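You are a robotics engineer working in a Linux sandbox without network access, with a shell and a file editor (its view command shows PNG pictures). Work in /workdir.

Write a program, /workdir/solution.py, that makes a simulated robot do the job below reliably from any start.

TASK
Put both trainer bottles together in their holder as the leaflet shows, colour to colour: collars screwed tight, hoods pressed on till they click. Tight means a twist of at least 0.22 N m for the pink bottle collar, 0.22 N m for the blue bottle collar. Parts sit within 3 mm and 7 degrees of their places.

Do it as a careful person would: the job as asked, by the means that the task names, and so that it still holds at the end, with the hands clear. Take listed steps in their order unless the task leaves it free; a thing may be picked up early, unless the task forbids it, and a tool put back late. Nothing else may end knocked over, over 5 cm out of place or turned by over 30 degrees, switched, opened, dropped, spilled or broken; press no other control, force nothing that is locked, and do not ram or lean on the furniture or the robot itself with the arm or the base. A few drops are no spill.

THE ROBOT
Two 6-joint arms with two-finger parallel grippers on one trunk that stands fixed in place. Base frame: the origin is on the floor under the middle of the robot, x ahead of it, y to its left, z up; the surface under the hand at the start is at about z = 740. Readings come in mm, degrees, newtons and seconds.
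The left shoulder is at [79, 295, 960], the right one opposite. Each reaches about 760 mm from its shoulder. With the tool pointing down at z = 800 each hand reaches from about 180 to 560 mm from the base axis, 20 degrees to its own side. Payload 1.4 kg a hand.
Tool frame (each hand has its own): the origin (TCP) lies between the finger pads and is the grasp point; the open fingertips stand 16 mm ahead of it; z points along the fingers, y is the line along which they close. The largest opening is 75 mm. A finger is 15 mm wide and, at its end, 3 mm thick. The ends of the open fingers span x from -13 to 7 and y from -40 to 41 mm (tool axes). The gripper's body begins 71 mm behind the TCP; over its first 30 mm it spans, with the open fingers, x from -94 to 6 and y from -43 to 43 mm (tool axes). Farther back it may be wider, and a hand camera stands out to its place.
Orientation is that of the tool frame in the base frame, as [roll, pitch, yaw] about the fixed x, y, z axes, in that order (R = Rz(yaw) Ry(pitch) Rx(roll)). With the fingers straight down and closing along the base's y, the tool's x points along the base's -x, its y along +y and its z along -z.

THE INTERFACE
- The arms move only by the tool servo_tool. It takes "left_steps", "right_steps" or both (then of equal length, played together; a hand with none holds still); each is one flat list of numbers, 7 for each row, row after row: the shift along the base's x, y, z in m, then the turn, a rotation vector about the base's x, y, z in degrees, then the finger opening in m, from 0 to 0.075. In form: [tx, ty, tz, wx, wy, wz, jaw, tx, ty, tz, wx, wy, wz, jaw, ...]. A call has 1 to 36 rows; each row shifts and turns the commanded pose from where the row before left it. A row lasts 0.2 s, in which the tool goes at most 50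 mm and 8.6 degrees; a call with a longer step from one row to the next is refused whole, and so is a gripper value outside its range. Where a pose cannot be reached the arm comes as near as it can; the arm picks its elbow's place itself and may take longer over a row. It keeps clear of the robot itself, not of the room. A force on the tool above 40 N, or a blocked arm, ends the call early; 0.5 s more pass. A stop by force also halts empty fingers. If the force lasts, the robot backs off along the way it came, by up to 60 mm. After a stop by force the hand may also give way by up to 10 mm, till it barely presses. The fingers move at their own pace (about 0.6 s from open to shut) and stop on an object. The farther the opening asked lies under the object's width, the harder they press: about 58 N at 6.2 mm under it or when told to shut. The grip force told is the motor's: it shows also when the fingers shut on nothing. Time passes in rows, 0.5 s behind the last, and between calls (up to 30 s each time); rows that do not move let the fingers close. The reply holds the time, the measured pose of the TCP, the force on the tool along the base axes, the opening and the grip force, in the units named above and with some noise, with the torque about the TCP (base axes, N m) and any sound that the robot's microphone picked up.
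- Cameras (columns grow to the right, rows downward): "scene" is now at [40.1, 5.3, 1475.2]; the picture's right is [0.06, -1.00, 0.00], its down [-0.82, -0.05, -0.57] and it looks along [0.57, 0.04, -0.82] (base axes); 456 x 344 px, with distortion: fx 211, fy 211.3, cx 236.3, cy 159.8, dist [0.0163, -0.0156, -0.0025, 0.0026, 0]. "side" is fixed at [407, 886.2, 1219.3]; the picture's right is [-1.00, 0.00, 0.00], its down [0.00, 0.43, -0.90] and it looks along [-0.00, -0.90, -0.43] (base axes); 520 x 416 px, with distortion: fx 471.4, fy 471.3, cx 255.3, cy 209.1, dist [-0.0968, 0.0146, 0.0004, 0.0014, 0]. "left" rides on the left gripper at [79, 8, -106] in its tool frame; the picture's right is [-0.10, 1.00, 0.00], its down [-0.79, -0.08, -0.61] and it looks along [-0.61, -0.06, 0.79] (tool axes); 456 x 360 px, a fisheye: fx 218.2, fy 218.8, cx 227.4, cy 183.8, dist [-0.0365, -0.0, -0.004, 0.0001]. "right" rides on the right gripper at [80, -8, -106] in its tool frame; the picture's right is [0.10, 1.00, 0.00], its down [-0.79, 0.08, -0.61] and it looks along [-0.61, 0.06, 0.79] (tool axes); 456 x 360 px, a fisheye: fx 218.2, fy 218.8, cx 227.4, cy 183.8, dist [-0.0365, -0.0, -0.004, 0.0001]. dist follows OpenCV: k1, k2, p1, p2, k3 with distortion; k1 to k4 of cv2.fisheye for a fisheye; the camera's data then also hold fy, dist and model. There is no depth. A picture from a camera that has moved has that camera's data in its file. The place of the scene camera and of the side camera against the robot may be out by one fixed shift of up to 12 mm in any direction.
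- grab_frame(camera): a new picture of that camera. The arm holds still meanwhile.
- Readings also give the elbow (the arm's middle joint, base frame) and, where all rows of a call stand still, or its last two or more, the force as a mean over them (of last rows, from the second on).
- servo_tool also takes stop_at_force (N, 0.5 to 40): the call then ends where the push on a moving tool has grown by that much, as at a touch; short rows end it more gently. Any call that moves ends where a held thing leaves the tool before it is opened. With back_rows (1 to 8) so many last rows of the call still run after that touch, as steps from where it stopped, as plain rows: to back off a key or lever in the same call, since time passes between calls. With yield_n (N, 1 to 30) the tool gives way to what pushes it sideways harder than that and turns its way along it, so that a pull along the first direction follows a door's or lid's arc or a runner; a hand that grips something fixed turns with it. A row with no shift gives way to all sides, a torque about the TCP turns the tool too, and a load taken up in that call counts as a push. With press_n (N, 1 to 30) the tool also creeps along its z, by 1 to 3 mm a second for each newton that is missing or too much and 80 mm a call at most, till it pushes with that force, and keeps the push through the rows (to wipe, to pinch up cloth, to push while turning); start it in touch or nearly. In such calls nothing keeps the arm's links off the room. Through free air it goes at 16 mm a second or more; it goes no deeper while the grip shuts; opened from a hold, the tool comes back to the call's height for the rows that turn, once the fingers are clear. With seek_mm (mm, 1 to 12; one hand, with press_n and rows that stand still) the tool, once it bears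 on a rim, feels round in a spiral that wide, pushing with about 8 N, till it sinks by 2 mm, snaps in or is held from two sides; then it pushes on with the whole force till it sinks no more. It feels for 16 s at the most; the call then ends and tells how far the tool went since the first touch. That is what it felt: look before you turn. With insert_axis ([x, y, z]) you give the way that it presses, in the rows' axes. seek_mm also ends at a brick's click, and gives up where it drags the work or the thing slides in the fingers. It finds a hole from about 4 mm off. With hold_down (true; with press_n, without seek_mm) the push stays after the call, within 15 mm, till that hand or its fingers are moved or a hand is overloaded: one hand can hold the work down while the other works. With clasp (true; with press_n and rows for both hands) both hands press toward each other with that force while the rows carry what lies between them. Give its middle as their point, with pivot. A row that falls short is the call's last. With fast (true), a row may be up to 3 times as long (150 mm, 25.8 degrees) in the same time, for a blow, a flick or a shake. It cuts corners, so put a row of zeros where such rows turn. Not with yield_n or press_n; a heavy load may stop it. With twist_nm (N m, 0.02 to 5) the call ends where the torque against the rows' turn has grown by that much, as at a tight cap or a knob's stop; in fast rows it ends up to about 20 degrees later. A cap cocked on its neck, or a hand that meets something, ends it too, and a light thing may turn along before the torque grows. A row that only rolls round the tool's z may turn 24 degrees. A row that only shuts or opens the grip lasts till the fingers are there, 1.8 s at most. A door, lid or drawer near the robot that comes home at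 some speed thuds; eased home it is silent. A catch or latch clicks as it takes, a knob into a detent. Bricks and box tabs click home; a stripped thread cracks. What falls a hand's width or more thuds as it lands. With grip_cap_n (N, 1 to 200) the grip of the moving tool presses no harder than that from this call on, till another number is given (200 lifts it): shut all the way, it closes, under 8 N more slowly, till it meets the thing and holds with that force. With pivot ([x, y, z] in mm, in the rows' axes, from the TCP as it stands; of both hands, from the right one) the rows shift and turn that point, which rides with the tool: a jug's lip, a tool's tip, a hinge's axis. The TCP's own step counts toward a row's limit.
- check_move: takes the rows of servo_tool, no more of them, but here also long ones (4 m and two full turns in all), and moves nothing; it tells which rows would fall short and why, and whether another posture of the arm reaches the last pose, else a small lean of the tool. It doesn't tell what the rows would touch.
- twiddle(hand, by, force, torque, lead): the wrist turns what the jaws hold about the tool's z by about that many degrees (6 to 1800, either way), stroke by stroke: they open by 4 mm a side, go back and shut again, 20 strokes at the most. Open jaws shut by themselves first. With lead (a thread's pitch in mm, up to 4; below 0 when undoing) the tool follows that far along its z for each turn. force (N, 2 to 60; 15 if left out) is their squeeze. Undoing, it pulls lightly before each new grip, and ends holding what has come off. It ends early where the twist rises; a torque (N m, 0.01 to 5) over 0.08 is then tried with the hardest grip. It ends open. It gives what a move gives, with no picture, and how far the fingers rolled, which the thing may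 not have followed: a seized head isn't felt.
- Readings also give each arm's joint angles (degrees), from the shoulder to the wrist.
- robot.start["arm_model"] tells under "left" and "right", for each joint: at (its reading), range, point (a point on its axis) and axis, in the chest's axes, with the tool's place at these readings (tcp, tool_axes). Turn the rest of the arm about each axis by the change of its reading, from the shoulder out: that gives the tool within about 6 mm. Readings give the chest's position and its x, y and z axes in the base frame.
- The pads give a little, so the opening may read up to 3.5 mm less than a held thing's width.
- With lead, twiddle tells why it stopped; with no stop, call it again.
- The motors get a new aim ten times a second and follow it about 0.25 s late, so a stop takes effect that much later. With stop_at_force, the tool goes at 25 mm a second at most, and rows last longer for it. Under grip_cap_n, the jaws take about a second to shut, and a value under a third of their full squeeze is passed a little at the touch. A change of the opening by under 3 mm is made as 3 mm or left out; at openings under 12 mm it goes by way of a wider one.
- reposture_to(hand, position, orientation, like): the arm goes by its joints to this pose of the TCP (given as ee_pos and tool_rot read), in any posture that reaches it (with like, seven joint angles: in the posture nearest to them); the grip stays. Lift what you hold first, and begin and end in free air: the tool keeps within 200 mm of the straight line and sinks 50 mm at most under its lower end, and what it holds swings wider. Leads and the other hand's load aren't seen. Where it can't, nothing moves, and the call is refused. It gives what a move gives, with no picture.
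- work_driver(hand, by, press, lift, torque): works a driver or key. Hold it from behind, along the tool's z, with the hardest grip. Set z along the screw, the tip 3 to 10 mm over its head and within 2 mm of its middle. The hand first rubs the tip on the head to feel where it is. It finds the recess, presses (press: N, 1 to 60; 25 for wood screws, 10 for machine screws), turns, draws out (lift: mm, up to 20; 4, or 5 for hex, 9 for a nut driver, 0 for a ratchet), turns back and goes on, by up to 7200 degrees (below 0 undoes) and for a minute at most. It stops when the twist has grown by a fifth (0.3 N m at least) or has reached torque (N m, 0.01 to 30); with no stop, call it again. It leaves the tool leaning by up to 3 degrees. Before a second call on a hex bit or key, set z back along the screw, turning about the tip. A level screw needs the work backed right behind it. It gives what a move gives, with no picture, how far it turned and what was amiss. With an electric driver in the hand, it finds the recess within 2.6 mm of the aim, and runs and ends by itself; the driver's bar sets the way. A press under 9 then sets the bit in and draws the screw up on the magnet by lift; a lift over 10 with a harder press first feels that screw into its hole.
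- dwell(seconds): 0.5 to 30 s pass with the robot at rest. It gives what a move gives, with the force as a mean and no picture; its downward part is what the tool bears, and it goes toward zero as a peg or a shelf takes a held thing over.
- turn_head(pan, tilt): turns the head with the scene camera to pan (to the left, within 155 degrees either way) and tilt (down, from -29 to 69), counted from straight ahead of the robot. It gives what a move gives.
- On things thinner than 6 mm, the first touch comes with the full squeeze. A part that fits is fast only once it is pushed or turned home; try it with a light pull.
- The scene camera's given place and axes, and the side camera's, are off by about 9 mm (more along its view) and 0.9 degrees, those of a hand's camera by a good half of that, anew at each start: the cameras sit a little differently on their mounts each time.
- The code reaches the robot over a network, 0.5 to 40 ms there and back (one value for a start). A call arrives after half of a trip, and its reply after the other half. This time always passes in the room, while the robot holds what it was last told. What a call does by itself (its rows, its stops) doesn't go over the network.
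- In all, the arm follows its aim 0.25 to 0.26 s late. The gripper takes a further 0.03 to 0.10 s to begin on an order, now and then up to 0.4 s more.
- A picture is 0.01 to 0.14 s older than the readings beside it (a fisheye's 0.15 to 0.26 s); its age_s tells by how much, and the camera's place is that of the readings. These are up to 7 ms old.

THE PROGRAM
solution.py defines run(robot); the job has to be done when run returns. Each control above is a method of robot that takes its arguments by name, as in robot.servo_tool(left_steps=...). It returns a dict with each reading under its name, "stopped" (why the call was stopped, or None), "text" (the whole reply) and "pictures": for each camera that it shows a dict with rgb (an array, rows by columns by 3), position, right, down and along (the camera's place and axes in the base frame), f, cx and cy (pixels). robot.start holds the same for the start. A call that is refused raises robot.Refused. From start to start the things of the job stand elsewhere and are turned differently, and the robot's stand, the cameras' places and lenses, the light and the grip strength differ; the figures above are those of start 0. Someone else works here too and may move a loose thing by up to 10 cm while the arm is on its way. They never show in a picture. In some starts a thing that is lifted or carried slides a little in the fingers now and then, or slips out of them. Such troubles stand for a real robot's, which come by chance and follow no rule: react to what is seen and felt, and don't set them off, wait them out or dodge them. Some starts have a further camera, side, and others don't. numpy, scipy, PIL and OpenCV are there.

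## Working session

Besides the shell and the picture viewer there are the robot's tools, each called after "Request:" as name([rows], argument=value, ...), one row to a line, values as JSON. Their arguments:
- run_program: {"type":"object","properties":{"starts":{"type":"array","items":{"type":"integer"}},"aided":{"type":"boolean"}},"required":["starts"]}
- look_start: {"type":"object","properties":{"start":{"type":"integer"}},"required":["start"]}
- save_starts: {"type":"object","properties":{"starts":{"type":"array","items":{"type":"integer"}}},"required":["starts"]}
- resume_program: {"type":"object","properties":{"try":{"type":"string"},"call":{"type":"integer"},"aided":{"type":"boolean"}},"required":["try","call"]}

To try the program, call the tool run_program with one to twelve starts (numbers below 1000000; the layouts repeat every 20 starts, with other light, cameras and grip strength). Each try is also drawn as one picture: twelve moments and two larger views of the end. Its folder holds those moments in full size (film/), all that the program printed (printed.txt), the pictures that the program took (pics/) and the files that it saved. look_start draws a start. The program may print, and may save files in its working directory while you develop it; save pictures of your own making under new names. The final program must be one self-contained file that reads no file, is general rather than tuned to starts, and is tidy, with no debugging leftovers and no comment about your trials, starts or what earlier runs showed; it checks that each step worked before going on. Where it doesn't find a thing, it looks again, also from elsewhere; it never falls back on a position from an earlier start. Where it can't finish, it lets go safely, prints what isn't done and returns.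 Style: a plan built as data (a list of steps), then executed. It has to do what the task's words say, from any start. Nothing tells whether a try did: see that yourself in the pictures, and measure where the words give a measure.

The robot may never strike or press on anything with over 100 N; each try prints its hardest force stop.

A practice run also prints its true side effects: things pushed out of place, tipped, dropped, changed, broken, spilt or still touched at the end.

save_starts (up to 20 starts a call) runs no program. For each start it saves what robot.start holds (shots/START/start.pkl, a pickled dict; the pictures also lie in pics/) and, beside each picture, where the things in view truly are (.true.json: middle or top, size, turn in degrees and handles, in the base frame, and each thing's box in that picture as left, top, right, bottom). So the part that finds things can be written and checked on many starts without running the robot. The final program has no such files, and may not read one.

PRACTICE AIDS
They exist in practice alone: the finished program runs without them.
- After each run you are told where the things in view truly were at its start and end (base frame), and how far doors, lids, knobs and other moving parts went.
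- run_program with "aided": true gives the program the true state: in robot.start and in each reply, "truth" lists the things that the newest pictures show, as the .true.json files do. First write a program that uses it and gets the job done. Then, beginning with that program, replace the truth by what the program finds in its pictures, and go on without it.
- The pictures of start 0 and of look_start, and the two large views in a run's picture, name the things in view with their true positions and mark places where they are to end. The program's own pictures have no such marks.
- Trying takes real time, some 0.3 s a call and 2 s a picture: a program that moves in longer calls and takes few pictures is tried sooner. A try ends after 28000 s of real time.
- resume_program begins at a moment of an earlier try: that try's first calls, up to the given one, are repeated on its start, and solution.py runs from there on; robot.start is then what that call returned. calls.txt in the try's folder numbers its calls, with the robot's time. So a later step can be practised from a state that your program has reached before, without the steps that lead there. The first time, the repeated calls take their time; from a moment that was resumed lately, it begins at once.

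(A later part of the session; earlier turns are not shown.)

```bash
cd /workdir && ls && wc -l src/* dev/*.py && cat src/a_geometry.py src/b_arm.py
```

```text
build.py
caltest.py
dev
errfit.py
errfit2.py
fingfit.py
fitk.py
kin.py
pics
runs
sfm.py
shapefit.py
shapefit2.py
shots
show.py
solution.py
src
start0
t_find.py
t_mock.py
t_ov.py
t_plan.py
t_wb.py
tl.py
up.py
v
   180 src/a_geometry.py
   242 src/b_arm.py
   275 src/c_shapes.py
   207 src/d_world.py
   247 src/e_planner.py
   127 src/f_rig.py
    80 src/g_skills.py
   106 dev/base.py
   105 dev/calib.py
    24 dev/cam.py
    63 dev/hooks.py
  1356 dev/sol.py
    37 dev/tools.py
   137 dev/track.py
    28 dev/x1.py
  3214 total
"""Puts two trainer bottles together in their holder.

The hand cameras find the parts by their outlines, and the same measurements calibrate the arms.
Each step of PLAN is planned round the things on the table, steered by sight and checked.
Lengths are in mm and angles in radians, unless a name or a docstring says degrees.
"""
import itertools
from dataclasses import dataclass

import cv2
import numpy as np
from scipy.spatial.distance import cdist
from scipy.spatial.transform import Rotation

cv2.setNumThreads(1)

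# ---------------------------------------------------------------- geometry and kinematics

UP = np.array([0., 0., 1.])
TABLE = 740.
SIDE = {"left": 1, "right": -1}
OTHER = {"left": "right", "right": "left"}
JOINT_LOW = np.radians([-148, -88, 25, -88, -88, -118])
JOINT_HIGH = np.radians([148, 118, 175, 88, 88, 118])
WRIST_TO_TCP = np.array([44, 0, 166.3])
UPPER_ARM, FOREARM, WRIST = 264., np.array([-60., 0., 245.]), 74.
OPEN = 75.


def rx(a):
    c, s = np.cos(a), np.sin(a)
    return np.array([[1, 0, 0], [0, c, -s], [0, s, c]])


def ry(a):
    c, s = np.cos(a), np.sin(a)
    return np.array([[c, 0, s], [0, 1, 0], [-s, 0, c]])


def rz(a):
    c, s = np.cos(a), np.sin(a)
    return np.array([[c, -s, 0], [s, c, 0], [0, 0, 1]])


def expm(v):
    return cv2.Rodrigues(np.asarray(v, float))[0]


def logm(R):
    return Rotation.from_matrix(R).as_rotvec()


def skew(v):
    return np.array([[0, -v[2], v[1]], [v[2], 0, -v[0]], [-v[1], v[0], 0]])


def norm(v):
    return np.linalg.norm(v, axis=-1)


def unit(v):
    return v / (norm(v)[..., None] + 1e-12)


def wrap(a, period=2 * np.pi):
    return (a + period / 2) % period - period / 2


def turns(axes, points):
    """Twists (columns, about the origin) of turns about the axes through the points."""
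    return np.r_[axes.T, np.cross(points, axes).T]


def shifts(axes):
    return np.r_[0 * axes.T, axes.T]


def about(point):
    """Takes a twist about the origin to the turn and the shift of a point."""
    A = np.eye(6)
    A[3:, :3] = -skew(point)
    return A


@dataclass
class Pose:
    R: np.ndarray
    p: np.ndarray

    def __matmul__(self, other):
        return Pose(self.R @ other.R, self.p + self.R @ other.p)

    def inverse(self):
        return Pose(self.R.T, -self.R.T @ self.p)

    def apply(self, X):
        return X @ self.R.T + self.p

    def local(self, X):
        return (X - self.p) @ self.R

    def moved(self, shift):
        return Pose(self.R, self.p + shift)

    def turned(self, R, centre):
        return Pose(R @ self.R, centre + R @ (self.p - centre))

    def nudged(self, step):
        return Pose(expm(step[:3]) @ self.R, self.p + step[3:])

    def gap(self, goal):
        """The step that nudges this pose to the goal."""
        return np.r_[logm(goal.R @ self.R.T), goal.p - self.p]

    @property
    def yaw(self):
        return np.arctan2(self.R[1, 0], self.R[0, 0])

    @property
    def lean(self):
        """Degrees between the z axis and the vertical."""
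        return np.degrees(np.arccos(np.clip(self.R[2, 2], -1, 1)))


def pointing(yaw, tilt):
    """Tool axes with the fingers tilted from straight down toward a heading, both in degrees."""
    return rz(np.radians(yaw)) @ ry(np.radians(180 - tilt))


def shoulder(hand):
    return np.array([60., 300. * SIDE[hand], 960.])


def forward(hand, q):
    """The tool's pose, and a point and the direction of each joint's axis."""
    R = rz(q[0])
    points, axes = [shoulder(hand), shoulder(hand) + 20 * R[:, 0]], [UP] + [R[:, 1]] * 3
    for angle, link in zip(q[1:4], (UPPER_ARM * UP, FOREARM, WRIST * UP)):
        R = R @ ry(angle)
        points.append(points[-1] + R @ link)
    R1 = R @ rx(q[4]) @ rz(q[5])
    return (Pose(R1, points[-1] + R1 @ WRIST_TO_TCP), np.array(points + points[-1:]),
            np.array(axes + [R[:, 0], R1[:, 2]]))


def inverse(hand, pose):
    """Joint angles for a tool pose, or None where it is out of reach."""
    w = pose.p - pose.R @ WRIST_TO_TCP - shoulder(hand)
    heading = np.arctan2(w[1], w[0])
    L = rz(-heading) @ pose.R
    pitch = np.arctan2(L[0, 2], L[2, 2]) % (2 * np.pi)
    swing = -np.arcsin(np.clip(L[1, 2], -1, 1))
    M = rx(-swing) @ ry(-pitch) @ L
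    out = np.hypot(w[0], w[1]) - 20 - WRIST * np.sin(pitch)
    up = w[2] - WRIST * np.cos(pitch)
    fore = norm(FOREARM)
    c = (out ** 2 + up ** 2 - UPPER_ARM ** 2 - fore ** 2) / (2 * UPPER_ARM * fore)
    if abs(c) > 1:
        return None
    bend = np.arccos(c)
    lift = np.arctan2(out, up) - np.arctan2(fore * np.sin(bend), UPPER_ARM + fore * c)
    elbow = bend + np.arctan2(-FOREARM[0], FOREARM[2])
    return np.array([heading, lift, elbow, pitch - lift - elbow, swing, np.arctan2(M[1, 0], M[0, 0])])


def joint_room(q):
    """Degrees left to the nearest joint limit."""
    return -99. if q is None else np.degrees(min((q - JOINT_LOW).min(), (JOINT_HIGH - q).min()))


def read_pose(reading, hand):
    R = Rotation.from_euler("xyz", reading[hand + "_tool_rot"], degrees=True).as_matrix()
    return Pose(R, np.array(reading[hand + "_ee_pos"], float))


def read_joints(reading, hand):
    s, a = SIDE[hand], reading[hand + "_joint angles"]
    return np.radians([-s * a[0], a[1], a[3], a[4], -s * (a[5] - 90), -s * a[6]])


# ---------------------------------------------------------------- the arms and their cameras

FINGER_FRONT, FINGER_TIP = 7.1, 15.5
FINGER_THICKNESS = ([-72, -62, -50, -35, -20, -12, -4, 5, 15], [28, 27.5, 23.35, 17.18, 10.86, 7.49, 5.86, 4.3, 2.5])
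FINGER_BACK = ([-72, -45, -35, -25, -15, -5, 5, 15], [-80, -48.12, -40.49, -33.64, -27.12, -20.77, -13.78, -4.33])
LINK_WEIGHTS = np.array([14.4, 9.6, 4.6, 3.9, 6.9])


class Lens:
    """A fisheye lens."""

    def __init__(self, picture):
        self.f = np.array([picture["f"], picture["fy"]])
        self.centre = np.array([picture["cx"], picture["cy"]])
        self.k = np.array(picture["dist"], float)
        self.size = picture["rgb"].shape[:2]
        v, u = np.indices(self.size)
        self.lit = ((np.hypot(u - self.centre[0], v - self.centre[1]) < self.f[0])
                    & (u > 3) & (v > 3) & (u < self.size[1] - 4) & (v < self.size[0] - 4))

    def stretch(self, angle):
        a, k = np.minimum(angle * angle, 2.2), self.k
        return 1 + a * (k[0] + a * (k[1] + a * (k[2] + a * k[3])))

    def project(self, X):
        r = np.hypot(X[..., 0], X[..., 1]) + 1e-9
        angle = np.arctan2(r, X[..., 2])
        return X[..., :2] * (angle * self.stretch(angle) / r)[..., None] * self.f + self.centre

    def rays(self, pixels):
        m = (pixels - self.centre) / self.f
        angle = r = norm(m)[..., None] + 1e-12
        for _ in range(8):
            angle = r / self.stretch(angle)
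        return np.concatenate([m * np.sin(angle) / r, np.cos(angle)], -1)


def sample(image, pixels, how=cv2.INTER_LINEAR):
    pixels = pixels.astype(np.float32)
    return cv2.remap(image, pixels[..., 0], pixels[..., 1], how, borderMode=cv2.BORDER_REPLICATE)


def peaks(score, strength):
    """For each row the column of the best score, and the fraction of a column to the strength's crest."""
    k = score[:, 1:-1].argmax(1) + 1
    a, b, c = (strength[np.arange(len(k)), k + d] for d in (-1, 0, 1))
    return k, np.clip(.5 * (a - c) / np.minimum(a - 2 * b + c, -1e-3), -1, 1)


class Arm:
    """Tells where the tool and its camera truly are at given joint readings.

    The errors x are: joint offsets, sag under gravity, shift and tilt of the arm's foot,
    turn and shift of the camera on its mount, and a small rest that changes with the posture.
    """
    OFFSET, SAG, FOOT, TILT, MOUNT, REST = (slice(0, 6), slice(6, 10), slice(10, 13), slice(13, 15),
                                            slice(15, 21), slice(21, 27))
    SIZE = 27
    MEAN = np.r_[np.zeros(6), np.radians([.05, .05, .42, .42]), np.zeros(17)]
    SPREAD = np.r_[np.radians([1.5, 1.5, 1.5, 3, 3, 3, .04, .08, .15, .3]), 10, 7, 6,
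                   np.radians([.7, .7, .45, .45, .45]), 6, 6, 6, np.radians([.12] * 3), .6, .6, .6]

    def __init__(self, hand, start):
        picture = start["pictures"][hand]
        u, _, v = np.linalg.svd(np.array([picture["right"], picture["down"], picture["along"]], float).T)
        self.hand, self.lens, self.x = hand, Lens(picture), self.MEAN.copy()
        self.nominal_mount = read_pose(start, hand).inverse() @ Pose(u @ v, np.array(picture["position"], float))
        self.q, self.jaw = read_joints(start, hand), start[hand + "_gripper_width"]
        self.white_balance = np.ones(3, np.float32)

    def fit_white_balance(self, shots):
        pixels = np.concatenate([shot.rgb[::3, ::3].reshape(-1, 3) for shot in shots])
        pixels = pixels[pixels.max(1) < 250]
        white = pixels[pixels.min(1) >= np.percentile(pixels.min(1), 92)].mean(0)
        self.white_balance = (white.mean() / white).astype(np.float32)

    def gravity(self, q):
        """Torques (N m) of the arm's weight on the four joints that sag."""
        tool, points, axes = forward(self.hand, q)
        centres = np.r_[(points[1:4] + points[2:5]) / 2, [points[4], points[4] + 80 * tool.R[:, 2]]]
        arms = np.array([LINK_WEIGHTS[j - 1:] @ (centres[j - 1:] - points[j]) for j in range(1, 5)]) / 1000
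        return arms[:, 0] * axes[1:5, 1] - arms[:, 1] * axes[1:5, 0]

    def bend(self, q):
        return self.x[self.OFFSET] + np.r_[0, self.x[self.SAG] * self.gravity(q), 0]

    def foot(self):
        level = Pose(np.eye(3), self.x[self.FOOT])
        return level.turned(expm(np.r_[self.x[self.TILT], 0]), shoulder(self.hand))

    def tool(self, q=None):
        q = self.q if q is None else q
        return (self.foot() @ forward(self.hand, q + self.bend(q))[0]).nudged(self.x[self.REST])

    def mount(self):
        return self.nominal_mount.nudged(self.x[self.MOUNT])

    def camera(self, q=None):
        return self.tool(q) @ self.mount()

    def joints_for(self, pose):
        """The joint readings at which the tool truly has this pose, or None."""
        true = inverse(self.hand, self.foot().inverse() @ pose.nudged(-self.x[self.REST]))
        return None if true is None else true - self.bend(true - self.x[self.OFFSET])

    def twists(self, q=None):
        """How the tool and the camera move with each of the errors."""
        q = self.q if q is None else q
        tool, points, axes = forward(self.hand, q + self.bend(q))
        J = np.zeros((6, self.SIZE))
        J[:, self.OFFSET] = turns(axes, points + self.x[self.FOOT])
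        J[:, self.SAG] = J[:, 1:5] * self.gravity(q)
        J[:, self.FOOT] = shifts(np.eye(3))
        J[:, self.TILT] = turns(np.eye(3)[:2], shoulder(self.hand))
        tool = self.tool(q)
        J[:, self.REST] = np.c_[turns(np.eye(3), tool.p), shifts(np.eye(3))]
        K = J.copy()
        K[:, self.MOUNT] = np.c_[turns(tool.R.T, tool.apply(self.mount().p)), shifts(tool.R.T)]
        return J, K

    def finger_edges(self, jaw, mount):
        """Pixels on the fingers' outline in the hand's own camera, and their outward normals."""
        zo, zi = np.linspace(13, -48, 40), np.linspace(13, -40, 24)
        pixels, normals = [], []
        for side in (1, -1):
            outer = np.c_[FINGER_FRONT + 0 * zo, side * (jaw / 2 + np.interp(zo, *FINGER_THICKNESS)), zo]
            inner = np.c_[np.interp(zi, *FINGER_BACK), side * jaw / 2 + 0 * zi, zi]
            tip = np.array([[FINGER_FRONT, side * (jaw / 2 + 1.25), FINGER_TIP]] * 4)
            outer, inner, tip = (self.lens.project(mount.local(X)) for X in (outer, inner, tip))
            for line, outward in ((outer, side), (inner, -side)):
                n = np.gradient(line, axis=0)[:, ::-1] * [1, -1]
                pixels.append(line)
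                normals.append(n * np.sign(n[:, :1]) * outward)
            pixels.append(tip)
            normals.append(tip - (outer[3] + inner[2]) / 2)
        return np.concatenate(pixels), unit(np.concatenate(normals))

    def fit_mount(self, shots):
        """Places the camera on the hand by the outline of the dark fingers; returns the fit's information."""
        prior = np.diag(self.SPREAD[self.MOUNT] ** -2.)
        greys = [shot.rgb.mean(2, dtype=np.float32) for shot in shots]
        for reach in (26, 22, 18, 12, 8, 5, 3, 2, 2, 2):
            H, b, mount = prior.copy(), -prior @ self.x[self.MOUNT], self.mount()
            for grey, shot in zip(greys, shots):
                U, n = self.finger_edges(shot.jaw, mount)
                t = np.arange(-reach - 3, reach + 3.01, .5)
                I = sample(grey, U[:, None] + n[:, None] * t[:, None], cv2.INTER_CUBIC)
                rise = I[:, 7:-5] - I[:, 5:-7]
                score = rise * (I[:, 2:-10] < np.median(grey[270:290, 200:250]) + 45)
                k, fraction = peaks(score, rise)
                off = t[6:-6][k] + .5 * fraction
                w = np.clip((score[np.arange(len(k)), k] - 8) / 30, 0, 1) / (1 + (4 * off / reach) ** 2)
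                J = np.array([((self.finger_edges(shot.jaw, mount.nudged(e * 1e-4))[0] - U) * n).sum(1) / 1e-4
                              for e in np.eye(6)])
                H += 4 * (J * w) @ J.T / len(shots)
                b += 4 * J @ (w * off) / len(shots)
            self.x[self.MOUNT] += np.linalg.solve(H, b)
        return H

    def gripper_mask(self, jaw, grow):
        """The pixels of the hand's own camera that its gripper covers."""
        mask, z = np.zeros(self.lens.size, np.uint8), np.linspace(16, -72, 23)
        y = np.linspace(-70, 70, 15)
        palm = self.lens.project(self.mount().local(np.c_[FINGER_FRONT + 0 * y, y, -58 + 0 * y]))
        polygons = [np.r_[palm, [[palm[-1, 0], len(mask)], [palm[0, 0], len(mask)]]]]
        for side in (1, -1):
            outer = np.c_[FINGER_FRONT + 0 * z, side * (jaw / 2 + np.interp(z, *FINGER_THICKNESS)), z]
            for x in (np.interp(z, *FINGER_BACK), FINGER_FRONT + 0 * z):
                inner = np.c_[x, side * jaw / 2 + 0 * z, z]
                polygons.append(self.lens.project(self.mount().local(np.r_[outer, inner[::-1]])))
        for polygon in polygons:
            cv2.fillPoly(mask, [np.round(polygon).astype(np.int32)], 1)
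        return cv2.dilate(mask, np.ones((2 * grow + 1,) * 2, np.uint8)) > 0


@dataclass
class Shot:
    """A picture of a hand's camera, with the arm's joints and the opening of its fingers."""
    arm: Arm
    rgb: np.ndarray
    q: np.ndarray
    jaw: float


def matched_rays(shots):
    """Features that two shots share: the shots' numbers and the rays in their cameras."""
    rays, codes, pairs = [], [], []
    for shot in shots:
        free = shot.arm.lens.lit & ~shot.arm.gripper_mask(shot.jaw, 6)
        grey = cv2.cvtColor(shot.rgb, cv2.COLOR_RGB2GRAY)
        keys, code = cv2.SIFT_create(contrastThreshold=.015).detectAndCompute(grey, free.astype(np.uint8))
        small = np.array([key.size < 10 for key in keys])
        rays.append(shot.arm.lens.rays(np.array([key.pt for key in keys])[small] - .25))
        codes.append(np.sqrt(code[small] / code[small].sum(1, keepdims=True)))
    for i, j in itertools.combinations(range(len(shots)), 2):
        alike = codes[i] @ codes[j].T
        best, two = alike.argmax(1), 1 - np.partition(alike, -2, axis=1)[:, -2:]
        sure = (alike.argmax(0)[best] == np.arange(len(best))) & (two[:, 1] < .6 * two[:, 0])
        if sure.sum() > 12:
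            pairs.append((np.full(sure.sum(), i), np.full(sure.sum(), j), rays[i][sure], rays[j][best[sure]]))
    return [np.concatenate(column) for column in zip(*pairs)]


def calibrate(arms, shots):
    """Fits the arms' errors so that the rays of shared features meet; returns their covariance."""
    n, size = len(shots), len(arms) * Arm.SIZE
    prior = np.diag(np.r_[np.tile(Arm.SPREAD, len(arms)), np.tile(Arm.SPREAD[Arm.REST], n)] ** -2.)
    for k, arm in enumerate(arms):
        own = slice(k * Arm.SIZE + Arm.MOUNT.start, k * Arm.SIZE + Arm.MOUNT.stop)
        prior[own, own] = arm.fit_mount([shot for shot in shots if shot.arm is arm])
        arm.fit_white_balance([shot for shot in shots if shot.arm is arm])
    I, J, rays_i, rays_j = matched_rays(shots)
    change, rows = np.zeros(size + 6 * n), np.arange(len(I))
    for scale in (15, 10, 8, 5, 4, 3, 2, 2, 1.5, 1, 1, .7, .7, .6, .6, .6):
        G, cameras = np.zeros((n, 6, len(change))), []
        for i, shot in enumerate(shots):
            k, rest = arms.index(shot.arm) * Arm.SIZE, slice(size + 6 * i, size + 6 * i + 6)
            cameras.append((shot.arm.tool(shot.q).nudged(change[rest])) @ shot.arm.mount())
            moves = about(cameras[-1].p) @ shot.arm.twists(shot.q)[1]
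            G[i, :, k:k + Arm.REST.start], G[i, :, rest] = moves[:, :Arm.REST.start], moves[:, Arm.REST]
        R, C = np.array([c.R for c in cameras]), np.array([c.p for c in cameras])
        a, b, t = np.einsum("nij,nj->ni", R[I], rays_i), np.einsum("nij,nj->ni", R[J], rays_j), C[I] - C[J]
        ta, tb, tt = ((t * v).sum(1, keepdims=True) for v in (a, b, t))
        span = np.sqrt(2 * tt - ta ** 2 - tb ** 2) + 1e-6
        miss = (t * np.cross(a, b)).sum(1, keepdims=True) / span
        f = miss / span
        along = np.cross(a, b) - f * (2 * t - ta * a - tb * b)
        M = np.zeros((len(I), n, 6))
        M[rows, I] = np.c_[np.cross(a, np.cross(b, t)) + f * ta * np.cross(a, t), along] / span
        M[rows, J] = np.c_[np.cross(b, np.cross(t, a)) + f * tb * np.cross(b, t), -along] / span
        focal, G = arms[0].lens.f[0], G.reshape(6 * n, -1)
        M, miss = focal * M.reshape(len(I), -1), focal * miss[:, 0]
        w = ((tt > 25 ** 2) & (span ** 2 > .1 * tt))[:, 0] / (1 + (miss / scale) ** 2) ** (1 + .5 * (scale < 2))
        w /= (2 * scale) ** 2
        H = G.T @ ((M.T * w) @ M) @ G + prior
        step = -np.linalg.solve(H, G.T @ (M.T @ (w * miss)) + prior @ change)
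        change += step
        for k, arm in enumerate(arms):
            arm.x += step[k * Arm.SIZE:(k + 1) * Arm.SIZE]
    return np.linalg.inv(H)[:size, :size]
```

```bash
cd /workdir && cat src/c_shapes.py src/d_world.py
```

```text
# ---------------------------------------------------------------- the parts and their outlines

HIDDEN, WHITE, PAINTED, BORDER = -1, 0, 1, 2
MODEL_ERROR = np.r_[np.radians([1., 1., 1.]), .2, .2, .2]
HUE = dict(pink=[.7, -.7, 0], blue=[-.7, 0, .7], green=[-.55, .8, -.25], yellow=[.55, .25, -.8])


class Shape:
    """A turned part: its section as corners (r, z, paint of the next side), and its handles if it has any."""
    CELLS = 4
    HANDLE_RADIUS = 4.9
    step = .9

    def __init__(self, section, handle=None):
        self.corners = np.array([c[:2] for c in section], float)
        self.paint = np.array([c[2] if len(c) > 2 else PAINTED for c in section])
        self.sides = np.roll(self.corners, -1, 0) - self.corners
        self.normals = unit(self.sides[:, ::-1] * [1, -1])
        self.handle = None if handle is None else np.array(handle, float)
        extent = self.corners if handle is None else np.r_[self.corners, self.handle + [5, -5]]
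        self.low, self.top, self.width = extent[:, 1].min(), extent[:, 1].max(), extent[:, 0].max()
        self.radius = self.corners[:, 0].max()
        self.middle = UP * (self.low + self.top) / 2
        self.bound = np.hypot(self.width, (self.top - self.low) / 2) + 1
        painted = self.corners[(self.paint == PAINTED) | (np.roll(self.paint, 1) == PAINTED)]
        self.mark = UP * np.average(painted[:, 1], weights=painted[:, 0])
        self.grid = np.zeros((int((self.top - self.low + 4) * self.CELLS), int((self.width + 2) * self.CELLS)), np.uint8)
        cv2.fillPoly(self.grid, [self.cell(self.corners)], 2 if (self.paint == WHITE).any() else 1)
        if handle is not None:
            line = cv2.polylines(np.ones_like(self.grid), [self.cell(self.handle)], False, 0)
            self.to_handle = cv2.distanceTransform(line, cv2.DIST_L2, 5) / self.CELLS

    def cell(self, rz_points):
        return np.round((rz_points - [0, self.low - 2]) * self.CELLS).astype(np.int32)

    def solid(self, X):
        """0 outside the part, 1 inside a painted part, 2 inside a white one."""
        row = np.clip(((X[..., 2] - self.low + 2) * self.CELLS + .5).astype(int), 0, len(self.grid) - 1)

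        def column(r):
            return np.minimum((r * self.CELLS + .5).astype(int), self.grid.shape[1] - 1)

        inside = self.grid[row, column(np.hypot(X[..., 0], X[..., 1]))]
        if self.handle is None:
            return inside
        return inside | (np.hypot(self.to_handle[row, column(abs(X[..., 0]))], X[..., 1]) < self.HANDLE_RADIUS)

    def outline(self, eye, step):
        """Edge points as seen from the eye, the normals away from their paint, and their kinds."""
        points, normals, kinds = [], [], []
        away, facing = np.hypot(eye[0], eye[1]) + 1e-9, np.arctan2(eye[1], eye[0])

        def round_axis(r, z, angle):
            return np.c_[r * np.cos(angle + facing), r * np.sin(angle + facing), z + 0 * angle]

        def spread(start, side, spacing):
            count = max(1, int(norm(side) / spacing + .5))
            return start + side * ((np.arange(count) + .5) / count)[:, None]

        def add(X, N, kind):
            points.append(X)
            normals.append(N)
            kinds.extend([kind] * len(X))

        for i, (r, z) in enumerate(self.corners):
            n0, n1, paint0, paint1 = self.normals[i - 1], self.normals[i], self.paint[i - 1], self.paint[i]
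            if r > 1 and HIDDEN not in (paint0, paint1):
                angle = np.linspace(0, 2 * np.pi, int(2 * np.pi * r / step) + 3, endpoint=False)
                front0, front1 = (n[0] * (away * np.cos(angle) - r) + n[1] * (eye[2] - z) for n in (n0, n1))
                if paint0 != paint1:
                    keep, kind = (front0 > 0) & (front1 > 0), BORDER
                    out = self.sides[i] if paint0 else -self.sides[i - 1]
                else:
                    keep, kind, out = (front0 * front1 < 0) & (n0[0] * n1[1] > n0[1] * n1[0]), paint0, n0 + n1
                X = round_axis(r, z, angle[keep])
                N = np.cross(np.cross(UP, X), X - eye)
                add(X, N * np.sign((N * round_axis(*out, angle[keep])).sum(1, keepdims=True)), kind)
            if abs(n1[0]) > .05 and paint1 != HIDDEN and max(r, r + self.sides[i, 0]) > 1:
                c = (r - n1[1] * (eye[2] - z) / n1[0]) / away
                for angle in (np.arccos(c), -np.arccos(c)) if abs(c) < 1 else ():
                    along = spread(self.corners[i], self.sides[i], step)
                    angles = np.full(len(along), angle)
                    add(round_axis(*along.T, angles), round_axis(*n1, angles), paint1)
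        for a, b in zip(self.handle, self.handle[1:]) if self.handle is not None else ():
            along = spread(a, b - a, 1.5 * step)
            for flip in (1, -1):
                X = np.c_[flip * along[:, 0], 0 * along[:, 0], along[:, 1]]
                N = unit(np.cross([flip * (b - a)[0], 0, (b - a)[1]], X - eye))
                add(np.r_[X + N * self.HANDLE_RADIUS, X - N * self.HANDLE_RADIUS], np.r_[N, -N], PAINTED)
        return np.concatenate(points), unit(np.concatenate(normals)), np.array(kinds)


SHAPES = dict(
    well=Shape([(27.8, 6), (32.4, 6), (32.4, 28), (27.8, 28)]),
    bottle=Shape([(0, 0, WHITE), (25.5, 0, WHITE), (26.5, 2, WHITE), (26.9, 66.4), (26.9, 78.6, WHITE),
                  (26.5, 88.3, WHITE), (20.2, 94.5, WHITE), (20.2, 112, WHITE), (17.5, 112, WHITE),
                  (17.5, 90, HIDDEN), (0, 90, HIDDEN)]),
    ring=Shape([(20.5, 0), (26, 0), (26, 6), (20.5, 6)],
               handle=[(29, 2), (41.5, 1), (46, -3), (52, -16), (50, -37), (41, -54)]),
    straw=Shape([(0, 0, HIDDEN), (3.7, 0, HIDDEN), (3.7, 44, HIDDEN), (3.7, 46), (3.7, 85.6), (20.3, 85.6),
                 (20.3, 88), (7.3, 88), (7.3, 98), (0, 98, HIDDEN)]),
    teat=Shape([(0, 0), (20, 0), (20, 2.7), (16.5, 2.7), (16.5, 10), (14.5, 17), (9.8, 22), (5.6, 28),
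                (5.6, 39), (0, 39)]),
    collar=Shape([(21.3, 0), (25.5, 0), (25.5, 18.5), (23.2, 18.5), (23.2, 24.8), (16.3, 24.8), (16.3, 20),
                  (21.3, 20)]),
    hood=Shape([(0, 0), (25.8, 0), (25.8, 18), (24.3, 28), (21.8, 35), (16, 40.5), (8, 43), (0, 44)]),
)


class Gripper:
    """A gripper as something that hides edges."""
    middle, bound, step = np.array([-25., 0., -35.]), 110., 1.5

    def __init__(self, jaw):
        self.jaw = jaw

    def solid(self, X):
        x, y, z = X[..., 0], abs(X[..., 1]) - self.jaw / 2, X[..., 2]
        finger = (z < FINGER_TIP + 1.5) & (y > 0) & (y < np.interp(z, *FINGER_THICKNESS) + 1.5)
        palm = (z < -56) & (abs(X[..., 1]) < 70)
        return 3 * ((finger | palm) & (x < FINGER_FRONT + 1.5) & (x > np.interp(z, *FINGER_BACK) - 1.5))


class Part:
    """A part of the job. Its place is in the base frame, or in the tool frame of the arm that holds it."""

    def __init__(self, kind, colour, place=None):
        self.kind, self.colour, self.place, self.shape = kind, colour, place, SHAPES[kind]
        self.paint = dict(straw="green", teat="yellow").get(kind, colour)
        self.arm = None
        self.fitted = False

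    def __str__(self):
        return f"{self.colour} {self.kind}"

    @property
    def pose(self):
        return self.arm.tool() @ self.place if self.arm else self.place


def tint(pixels, paint):
    """How strongly pixels have a paint's colour: under 0.5 not, over 1 surely."""
    r, g, b = pixels[..., 0], pixels[..., 1], pixels[..., 2]
    total = r + g + b + 45
    if paint == "pink":
        return np.minimum((r - g - .6 * np.maximum(g - b, 0)) / total / .075, 2 - 10 * (g - b) / total)
    if paint == "blue":
        return (b - r) / total / .07
    if paint == "green":
        return (g - np.maximum(r, b)) / total / .055
    return np.min([(np.minimum(r, g) - b) / total / .075, (r - g) / total / .02 + .5, (r - 40) / 35], 0)


def first_hit(shape, pose, eye, rays):
    """How far the rays run till they meet the shape, and what they meet there."""
    start, rays = pose.local(eye), rays @ pose.R
    closest = rays @ (shape.middle - start)
    near = norm(start + rays * closest[:, None] - shape.middle) < shape.bound
    distance, what = np.full(len(rays), np.inf), np.zeros(len(rays), int)
    if near.any():
        t = (closest[near, None] + np.arange(-shape.bound, shape.bound, shape.step)).astype(np.float32)
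        met = shape.solid(start.astype(np.float32) + rays[near, None].astype(np.float32) * t[..., None]) * (t > 0)
        first = np.arange(len(t)), (met > 0).argmax(1)
        what[near], distance[near] = met[first], np.where(met[first] > 0, t[first], np.inf)
    return distance, what


def enough(outline):
    return (outline[2] != WHITE).sum() >= 15


class View:
    """A shot with its camera's pose and the things that stand in its way, as (shape, pose, paint)."""

    def __init__(self, shot, camera, blockers):
        self.image, self.lens = shot.rgb * shot.arm.white_balance, shot.arm.lens
        self.camera, self.blockers, self.tints = camera, blockers, {}

    def project(self, X):
        return self.lens.project(self.camera.local(X))

    def painted(self, paint):
        if paint not in self.tints:
            self.tints[paint] = np.clip(2 * tint(self.image, paint) - .7, 0, 1) * self.lens.lit
        return self.tints[paint]

    def on_level(self, pixel, height):
        """Where a pixel's ray comes down to a height."""
        ray = self.camera.R @ self.lens.rays(pixel)
        return self.camera.p + ray * (height - self.camera.p[2]) / min(ray[2], -.05)

    def visible(self, part, pose, blockers):
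        """The points of the part's outline that show, in its own frame, with their normals and kinds."""
        eye = self.camera.p
        distance = norm(pose.apply(part.shape.middle) - eye)
        X, N, kind = part.shape.outline(pose.local(eye), max(1.5, distance / 110))
        beside = pose.apply(X + N * max(.8, distance / 200))
        shows = sample(self.lens.lit.view(np.uint8), self.project(beside)[None], cv2.INTER_NEAREST)[0] > 0
        for shape, place, paint in [(part.shape, pose, part.paint)] + blockers:
            k = np.nonzero(shows)[0]
            reach, what = first_hit(shape, place, eye, unit(beside[k] - eye))
            slack = 8 * (kind[k] == BORDER) * (place is pose)
            merges = (what == 1) & (paint == part.paint) & (kind[k] == PAINTED) | (what == 2) & (kind[k] == WHITE)
            shows[k[merges | (reach < norm(beside[k] - eye) - slack)]] = False
        return X[shows], N[shows], kind[shows]

    def trace(self, pose, outline):
        """The outline's pixels, their normals, and how the pixels move along these with a shift of the points."""
        X, N = pose.apply(outline[0]), outline[1] @ pose.R.T
        U = self.project(X)
        G = np.stack([self.project(X + .1 * e) - U for e in np.eye(3)], -1) * 10
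        n = unit(np.einsum("nij,nj->ni", G, np.cross(N, X - self.camera.p))[:, ::-1] * [1, -1])
        n *= np.sign(np.einsum("ni,nij,nj->n", n, G, N))[:, None]
        return U, n, np.einsum("ni,nij->nj", n, G)

    def edges(self, paint, U, n, kind, reach):
        """Pixels from the outline to the picture's edges along the normals, and how sure each one is."""
        t = np.arange(-reach - 3, reach + 3.01, .5)
        line, aside = U[:, None] + n[:, None] * t[:, None], n[:, None, ::-1] * [.7, -.7]
        I = np.maximum(sum(sample(self.image, line + s * aside, cv2.INTER_CUBIC) for s in (1, -1)) / 2, 0)
        light = 100 * (I / 150) ** 1.5
        change = (light[:, 7:-5] - light[:, 5:-7] + .5 * (light[:, 8:-4] - light[:, 4:-8])) / 2
        white, c = (kind == WHITE)[:, None], tint(I, paint)
        strength = np.where(white, norm(change), .35 * norm(change) + 2 * np.maximum(-change @ HUE[paint], 0))
        inner, outer = np.max([c[:, 4:-8], c[:, 2:-10], c[:, :-12]], 0), np.minimum(c[:, 9:-3], c[:, 11:-1])
        sure = np.clip(2.5 * (inner - outer) - .5, 0, 1) * np.clip(3 * inner - 1, 0, 1) * np.clip(2 - 2 * outer, 0, 1)
        sure = np.where(white, .3 * (I[:, 3:-9].min(2) > .8 * I[:, 3:-9].max(2)) * (inner < .5), sure)
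        sure[:, 1:-1] *= (strength[:, 1:-1] >= strength[:, 2:]) & (strength[:, 1:-1] >= strength[:, :-2])
        k, fraction = peaks(np.sqrt(strength) * sure / (1 + (t[6:-6] / reach / 1.3) ** 2), strength)
        best = np.arange(len(k)), k
        return t[6:-6][k] + .5 * fraction, sure[best] * np.clip((strength[best] - 3) / 12, 0, 1)

    def measure(self, part, pose, outline, reach):
        """The share of the outline that the picture bears out, and normal equations for the part's turn and shift.

        They allow for an outline that is drawn a little too wide, and for the error of the part's model.
        """
        X, _, kind = outline
        U, n, G = self.trace(pose, outline)
        off, sure = self.edges(part.paint, U, n, kind, reach)
        support = np.mean((np.minimum(1.5 * sure, 1) * (abs(off) < .6 * reach))[kind != WHITE])
        w = sure / (off ** 2 + (.3 * reach) ** 2) / 2 * np.clip((support - .25) / .2, 0, 1)
        J = np.c_[np.cross(X @ pose.R.T, G), G, kind != WHITE]
        H, g = (J.T * w) @ J, J.T @ (w * off)
        widening = H[:6, 6] / (H[6, 6] + 1 / .3 ** 2)
        H, g = H[:6, :6] - np.outer(widening, H[6, :6]), g[:6] - widening * g[6]
        keep = np.eye(6) - H @ np.linalg.inv(H + np.diag(MODEL_ERROR ** -2.))
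        return support, keep @ H, keep @ g

    def match(self, part, pose, radius):
        """Slides the part on its level to where its paint fits the picture best, within so many pixels."""
        outline = self.visible(part, pose, [])
        if not enough(outline):
            return 0., pose
        U, n, _ = (v[outline[2] != WHITE] for v in self.trace(pose, outline))
        grid = np.arange(-radius, radius + .1, max(1., radius / 14))
        moves = np.stack(np.meshgrid(grid, grid), -1).reshape(-1, 1, 2)
        inner, outer = (sample(self.painted(part.paint), U + moves + d * n) for d in (-1.3, 2.2))
        scores = (inner * (1 - outer)).mean(1)
        mark = pose.apply(part.shape.mark)
        found = self.on_level(self.project(mark) + moves[scores.argmax(), 0], mark[2])
        return scores.max(), pose.moved((found - mark) * [1, 1, 0])

    def patches(self, paint, known):
        """Middles and radii (pixels) of the patches of a paint that none of the known parts accounts for."""
        mask = (self.painted(paint) > .6).astype(np.uint8)
        for part in known:
            if part.paint == paint:
                X, N, kind = part.shape.outline(part.pose.local(self.camera.p), 5.)
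                hull = cv2.convexHull(self.project(part.pose.apply((X + 3 * N)[kind != WHITE])).astype(np.int32))
                cv2.fillConvexPoly(mask, hull, 0)
        _, _, boxes, middles = cv2.connectedComponentsWithStats(mask)
        return [(middle, max(box[2:4]) / 2) for box, middle in zip(boxes[1:], middles[1:]) if box[4] > 40]


# ---------------------------------------------------------------- what is where

KINDS = ("well", "bottle", "ring", "straw", "teat", "collar", "hood")
COLOURS = ("pink", "blue")
TRAY, PLATE, NECK = 4., 6., 112.
POSTS = dict(ring=(25., 60.), straw=(7., 46.))
REST_HEIGHT = dict(well=0., bottle=TRAY / 2, ring=TRAY + 59.5, straw=TRAY, teat=TRAY, collar=TRAY, hood=TRAY)
WORKSPACE = np.array([[180., -580.], [760., 580.]])
SIGHT = 480.


def spread(tilt, yaw, across, height):
    """Standard deviations of a part's place, from degrees and mm."""
    return np.r_[np.radians([tilt, tilt, yaw]), across, across, height]


class World:
    """A Kalman filter over the arms' errors and the parts' places, fed with the outlines in the pictures."""

    def __init__(self, start):
        self.arms = {hand: Arm(hand, start) for hand in SIDE}
        self.parts = {(colour, kind): Part(kind, colour) for colour in COLOURS for kind in KINDS}
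        self.slot, size = {}, 0
        for thing in [*self.arms.values(), *self.parts.values()]:
            width = Arm.SIZE if isinstance(thing, Arm) else 6
            self.slot[thing], size = slice(size, size + width), size + width
        self.cov = np.diag(np.r_[Arm.SPREAD, Arm.SPREAD, np.ones(6 * len(self.parts))] ** 2)
        self.last_seen = {arm: arm.q for arm in self.arms.values()}
        self.stands, self.back = {}, WORKSPACE[1, 0]

    def known(self):
        return [part for part in self.parts.values() if part.place is not None]

    def note_fixtures(self):
        """The rings and straws stand on posts that stay behind, and the leaflet leans behind them all."""
        for part in self.known():
            if part.kind in POSTS and not part.arm and not part.fitted and part.pose.lean < 15:
                radius, top = POSTS[part.kind]
                self.stands[part] = (*part.pose.p[:2], radius, TABLE + TRAY + top)
        if self.stands:
            self.back = max(stand[0] for stand in self.stands.values()) + 70

    def sort_by_colour(self, kind):
        """Of two parts that look alike, each goes with the bottle whose other parts are nearer."""
        pair = [self.parts[colour, kind] for colour in COLOURS]
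        others = [[p.pose.p for p in self.known() if p.paint == colour and p.kind != "well"] for colour in COLOURS]
        if all(part.place is not None for part in pair) and all(others):
            if (pair[0].pose.p - pair[1].pose.p) @ (np.mean(others[0], 0) - np.mean(others[1], 0)) < 0:
                for colour, part in zip(COLOURS, pair[::-1]):
                    part.colour, self.parts[colour, kind] = colour, part

    def seat(self, part):
        """The pose of a part when it is home."""
        well, bottle = (self.parts[part.colour, kind].pose for kind in ("well", "bottle"))
        along = self.parts["blue", "well"].pose.p - self.parts["pink", "well"].pose.p
        R = rz(np.arctan2(along[1], along[0]))
        if part.kind == "bottle":
            return Pose(R, well.p + UP * PLATE)
        return Pose(R, bottle.apply(UP * NECK) + UP * (HANDLING[part.kind].seat - NECK))

    def calibrate(self, shots):
        size = 2 * Arm.SIZE
        self.cov[:size, :size] = 2 * calibrate(list(self.arms.values()), shots)

    def put(self, part, place, deviations, arm=None):
        """Gives a part a new place, forgetting what was known of the old one."""
        own = self.slot[part]
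        part.place, part.arm = place, arm
        self.cov[own, :] = self.cov[:, own] = 0
        self.cov[own, own] = np.diag(deviations ** 2)

    def loosen(self, parts, deviations):
        """Allows for the parts having moved together by about so much."""
        for a, b in itertools.product(parts, repeat=2):
            self.cov[self.slot[a], self.slot[b]] += np.diag(deviations ** 2)

    def forget_rest(self, arm, q):
        """The rest of an arm's error fades as its posture changes."""
        keep = .97 * np.exp(-np.degrees(norm(q - self.last_seen[arm])) / 25)
        own = slice(self.slot[arm].start + Arm.REST.start, self.slot[arm].stop)
        self.last_seen[arm] = q
        arm.x[Arm.REST] *= keep
        self.cov[own, :] *= keep
        self.cov[:, own] *= keep
        self.cov[own, own] += (1 - keep ** 2) * np.diag(Arm.SPREAD[Arm.REST] ** 2)

    def view(self, shot):
        grippers = [(Gripper(shot.jaw), shot.arm.tool(shot.q), None)]
        if shot.q is shot.arm.q:
            other = self.arms[OTHER[shot.arm.hand]]
            grippers.append((Gripper(other.jaw), other.tool(), None))
        return View(shot, shot.arm.camera(shot.q), grippers)

    def blockers(self, view, part):
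        return view.blockers + [(p.shape, p.pose, p.paint) for p in self.known() if p is not part]

    def relative(self, part, pose, shot, camera_twists):
        """How the part turns and shifts against the camera with each number of the state."""
        J, A = np.zeros((6, len(self.cov))), about(pose.p)
        J[:, self.slot[shot.arm]] -= A @ camera_twists
        J[:, self.slot[part]] = np.eye(6)
        if part.arm:
            J[:, self.slot[part.arm]] += A @ part.arm.twists()[0]
            J[:, self.slot[part]] = np.kron(np.eye(2), part.arm.tool().R)
        return J

    def advance(self, step):
        for arm in self.arms.values():
            arm.x += step[self.slot[arm]]
        for part in self.known():
            part.place = part.place.nudged(step[self.slot[part]])

    def observe(self, shot, parts=None):
        """Corrects arms and parts by a picture; tells for each part in view what share of its outline is there."""
        for arm in self.arms.values():
            self.forget_rest(arm, shot.q if arm is shot.arm else arm.q)
        view, twists, outlines, reaches, support = self.view(shot), shot.arm.twists(shot.q)[1], {}, {}, {}
        for part in self.known() if parts is None else parts:
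            pose = part.pose
            distance = norm(pose.p - view.camera.p)
            if distance < SIGHT:
                J = self.relative(part, pose, shot, twists)[3:]
                doubt = np.sqrt(np.trace(J @ self.cov @ J.T)) * view.lens.f[0] / distance
                reaches[part] = np.clip(2 * doubt, 3, 12)
        prior, moved = np.linalg.inv(self.cov), np.zeros(len(self.cov))
        H = prior
        for turn, share in enumerate((1, .7, .45, .3, .2, 0, 0)):
            view.camera, H, g = shot.arm.camera(shot.q), prior.copy(), -prior @ moved
            for part, first_reach in reaches.items():
                pose = part.pose
                if turn == 0 or turn == 3 and first_reach > 4:
                    outlines[part] = view.visible(part, pose, self.blockers(view, part))
                if enough(outlines[part]):
                    support[part], local, pull = view.measure(part, pose, outlines[part], max(2, round(first_reach * share)))
                    J = self.relative(part, pose, shot, twists)
                    H += J.T @ local @ J
                    g += J.T @ pull
            step = np.linalg.solve(H, g)
            self.advance(step)
            moved += step
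        self.cov = np.linalg.inv(H)
        self.cov = (self.cov + self.cov.T) / 2
        return support

    def fit(self, views, part, pose, deviations):
        """Fits a guess to the nearest views that show it; returns the share of its outline that is there, and the pose."""
        outlines = {}
        for view in sorted(views, key=lambda v: norm(v.camera.p - pose.p)):
            if len(outlines) < 5 and norm(view.camera.p - pose.p) < SIGHT:
                outline = view.visible(part, pose, self.blockers(view, part))
                if enough(outline):
                    outlines[view] = outline
        prior, moved, shares = np.diag(deviations ** -2.), np.zeros(6), [0.]
        for reach in (9, 7, 5, 3, 2, 2) if outlines else ():
            shares, Hs, gs = zip(*(view.measure(part, pose, outline, reach) for view, outline in outlines.items()))
            step = np.linalg.solve(prior + sum(Hs), sum(gs) - prior @ moved)
            pose, moved = pose.nudged(step), moved + step
        counts = [(outline[2] != WHITE).sum() for outline in outlines.values()] or [0]
        return np.dot(shares, counts) / (sum(counts) + 12), pose

    def guesses(self, view, middle, radius, parts, poses_of):
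        """The parts' best places for a patch of their paint, the likeliest first."""
        found = []
        for part in {p.kind: p for p in parts[::-1]}.values():
            matches = [(0., None)]
            for pose in poses_of(part):
                mark = pose.apply(part.shape.mark)
                spot = view.on_level(middle, mark[2])
                distance = norm(spot - view.camera.p)
                inside = (spot[:2] > WORKSPACE[0]).all() and (spot[:2] < WORKSPACE[1]).all()
                if inside and distance < SIGHT and 10 < radius * distance / view.lens.f[0] < 110:
                    matches.append(view.match(part, pose.moved(spot - mark), radius))
            score, pose = max(matches, key=lambda m: m[0])
            if score > .3:
                found.append((score, part, view.match(part, pose, 4)[1]))
        return sorted(found, key=lambda f: -f[0])[:3]

    def find(self, shots, parts, poses_of, doubt):
        """Looks for parts in the shots and gives those that it finds their places; doubt is the cameras' error in mm."""
        views, options = [self.view(shot) for shot in shots], []
        for part in parts:
            part.place = part.arm = None

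        def accept(least):
            for share, like, pose, rest in sorted(options, key=lambda option: -option[0]):
                wanted = [p for p in parts if p.place is None and (p.kind, p.paint) == (like.kind, like.paint)]
                middle = pose.apply(like.shape.mark)
                if wanted and share > least and all(norm(p.pose.apply(p.shape.mark) - middle) > 25 for p in self.known()):
                    self.put(wanted[0], Pose(pose.R, np.r_[pose.p[:2], rest]), spread(1, 8, 8, 2 if like.kind == "bottle" else .7))

        for view, paint in itertools.product(views, HUE):
            for middle, radius in view.patches(paint, self.known()):
                missing = [p for p in parts if p.place is None and p.paint == paint]
                for _, part, pose in self.guesses(view, middle, radius, missing, poses_of):
                    share, fitted = self.fit(views, part, pose, spread(1.5, 15, 15, doubt))
                    options.append((share - (fitted.p - pose.p)[2] ** 2 / (8 * doubt) ** 2, part, fitted, pose.p[2]))
                accept(.72)
        accept(.55)
        return options


def standing(part):
    """The poses of a part as it is laid out."""
    yaws = np.arange(0, 180, 22.5) if part.kind == "ring" else [0]
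    return [Pose(rz(np.radians(yaw)), UP * (TABLE + REST_HEIGHT[part.kind])) for yaw in yaws]
```

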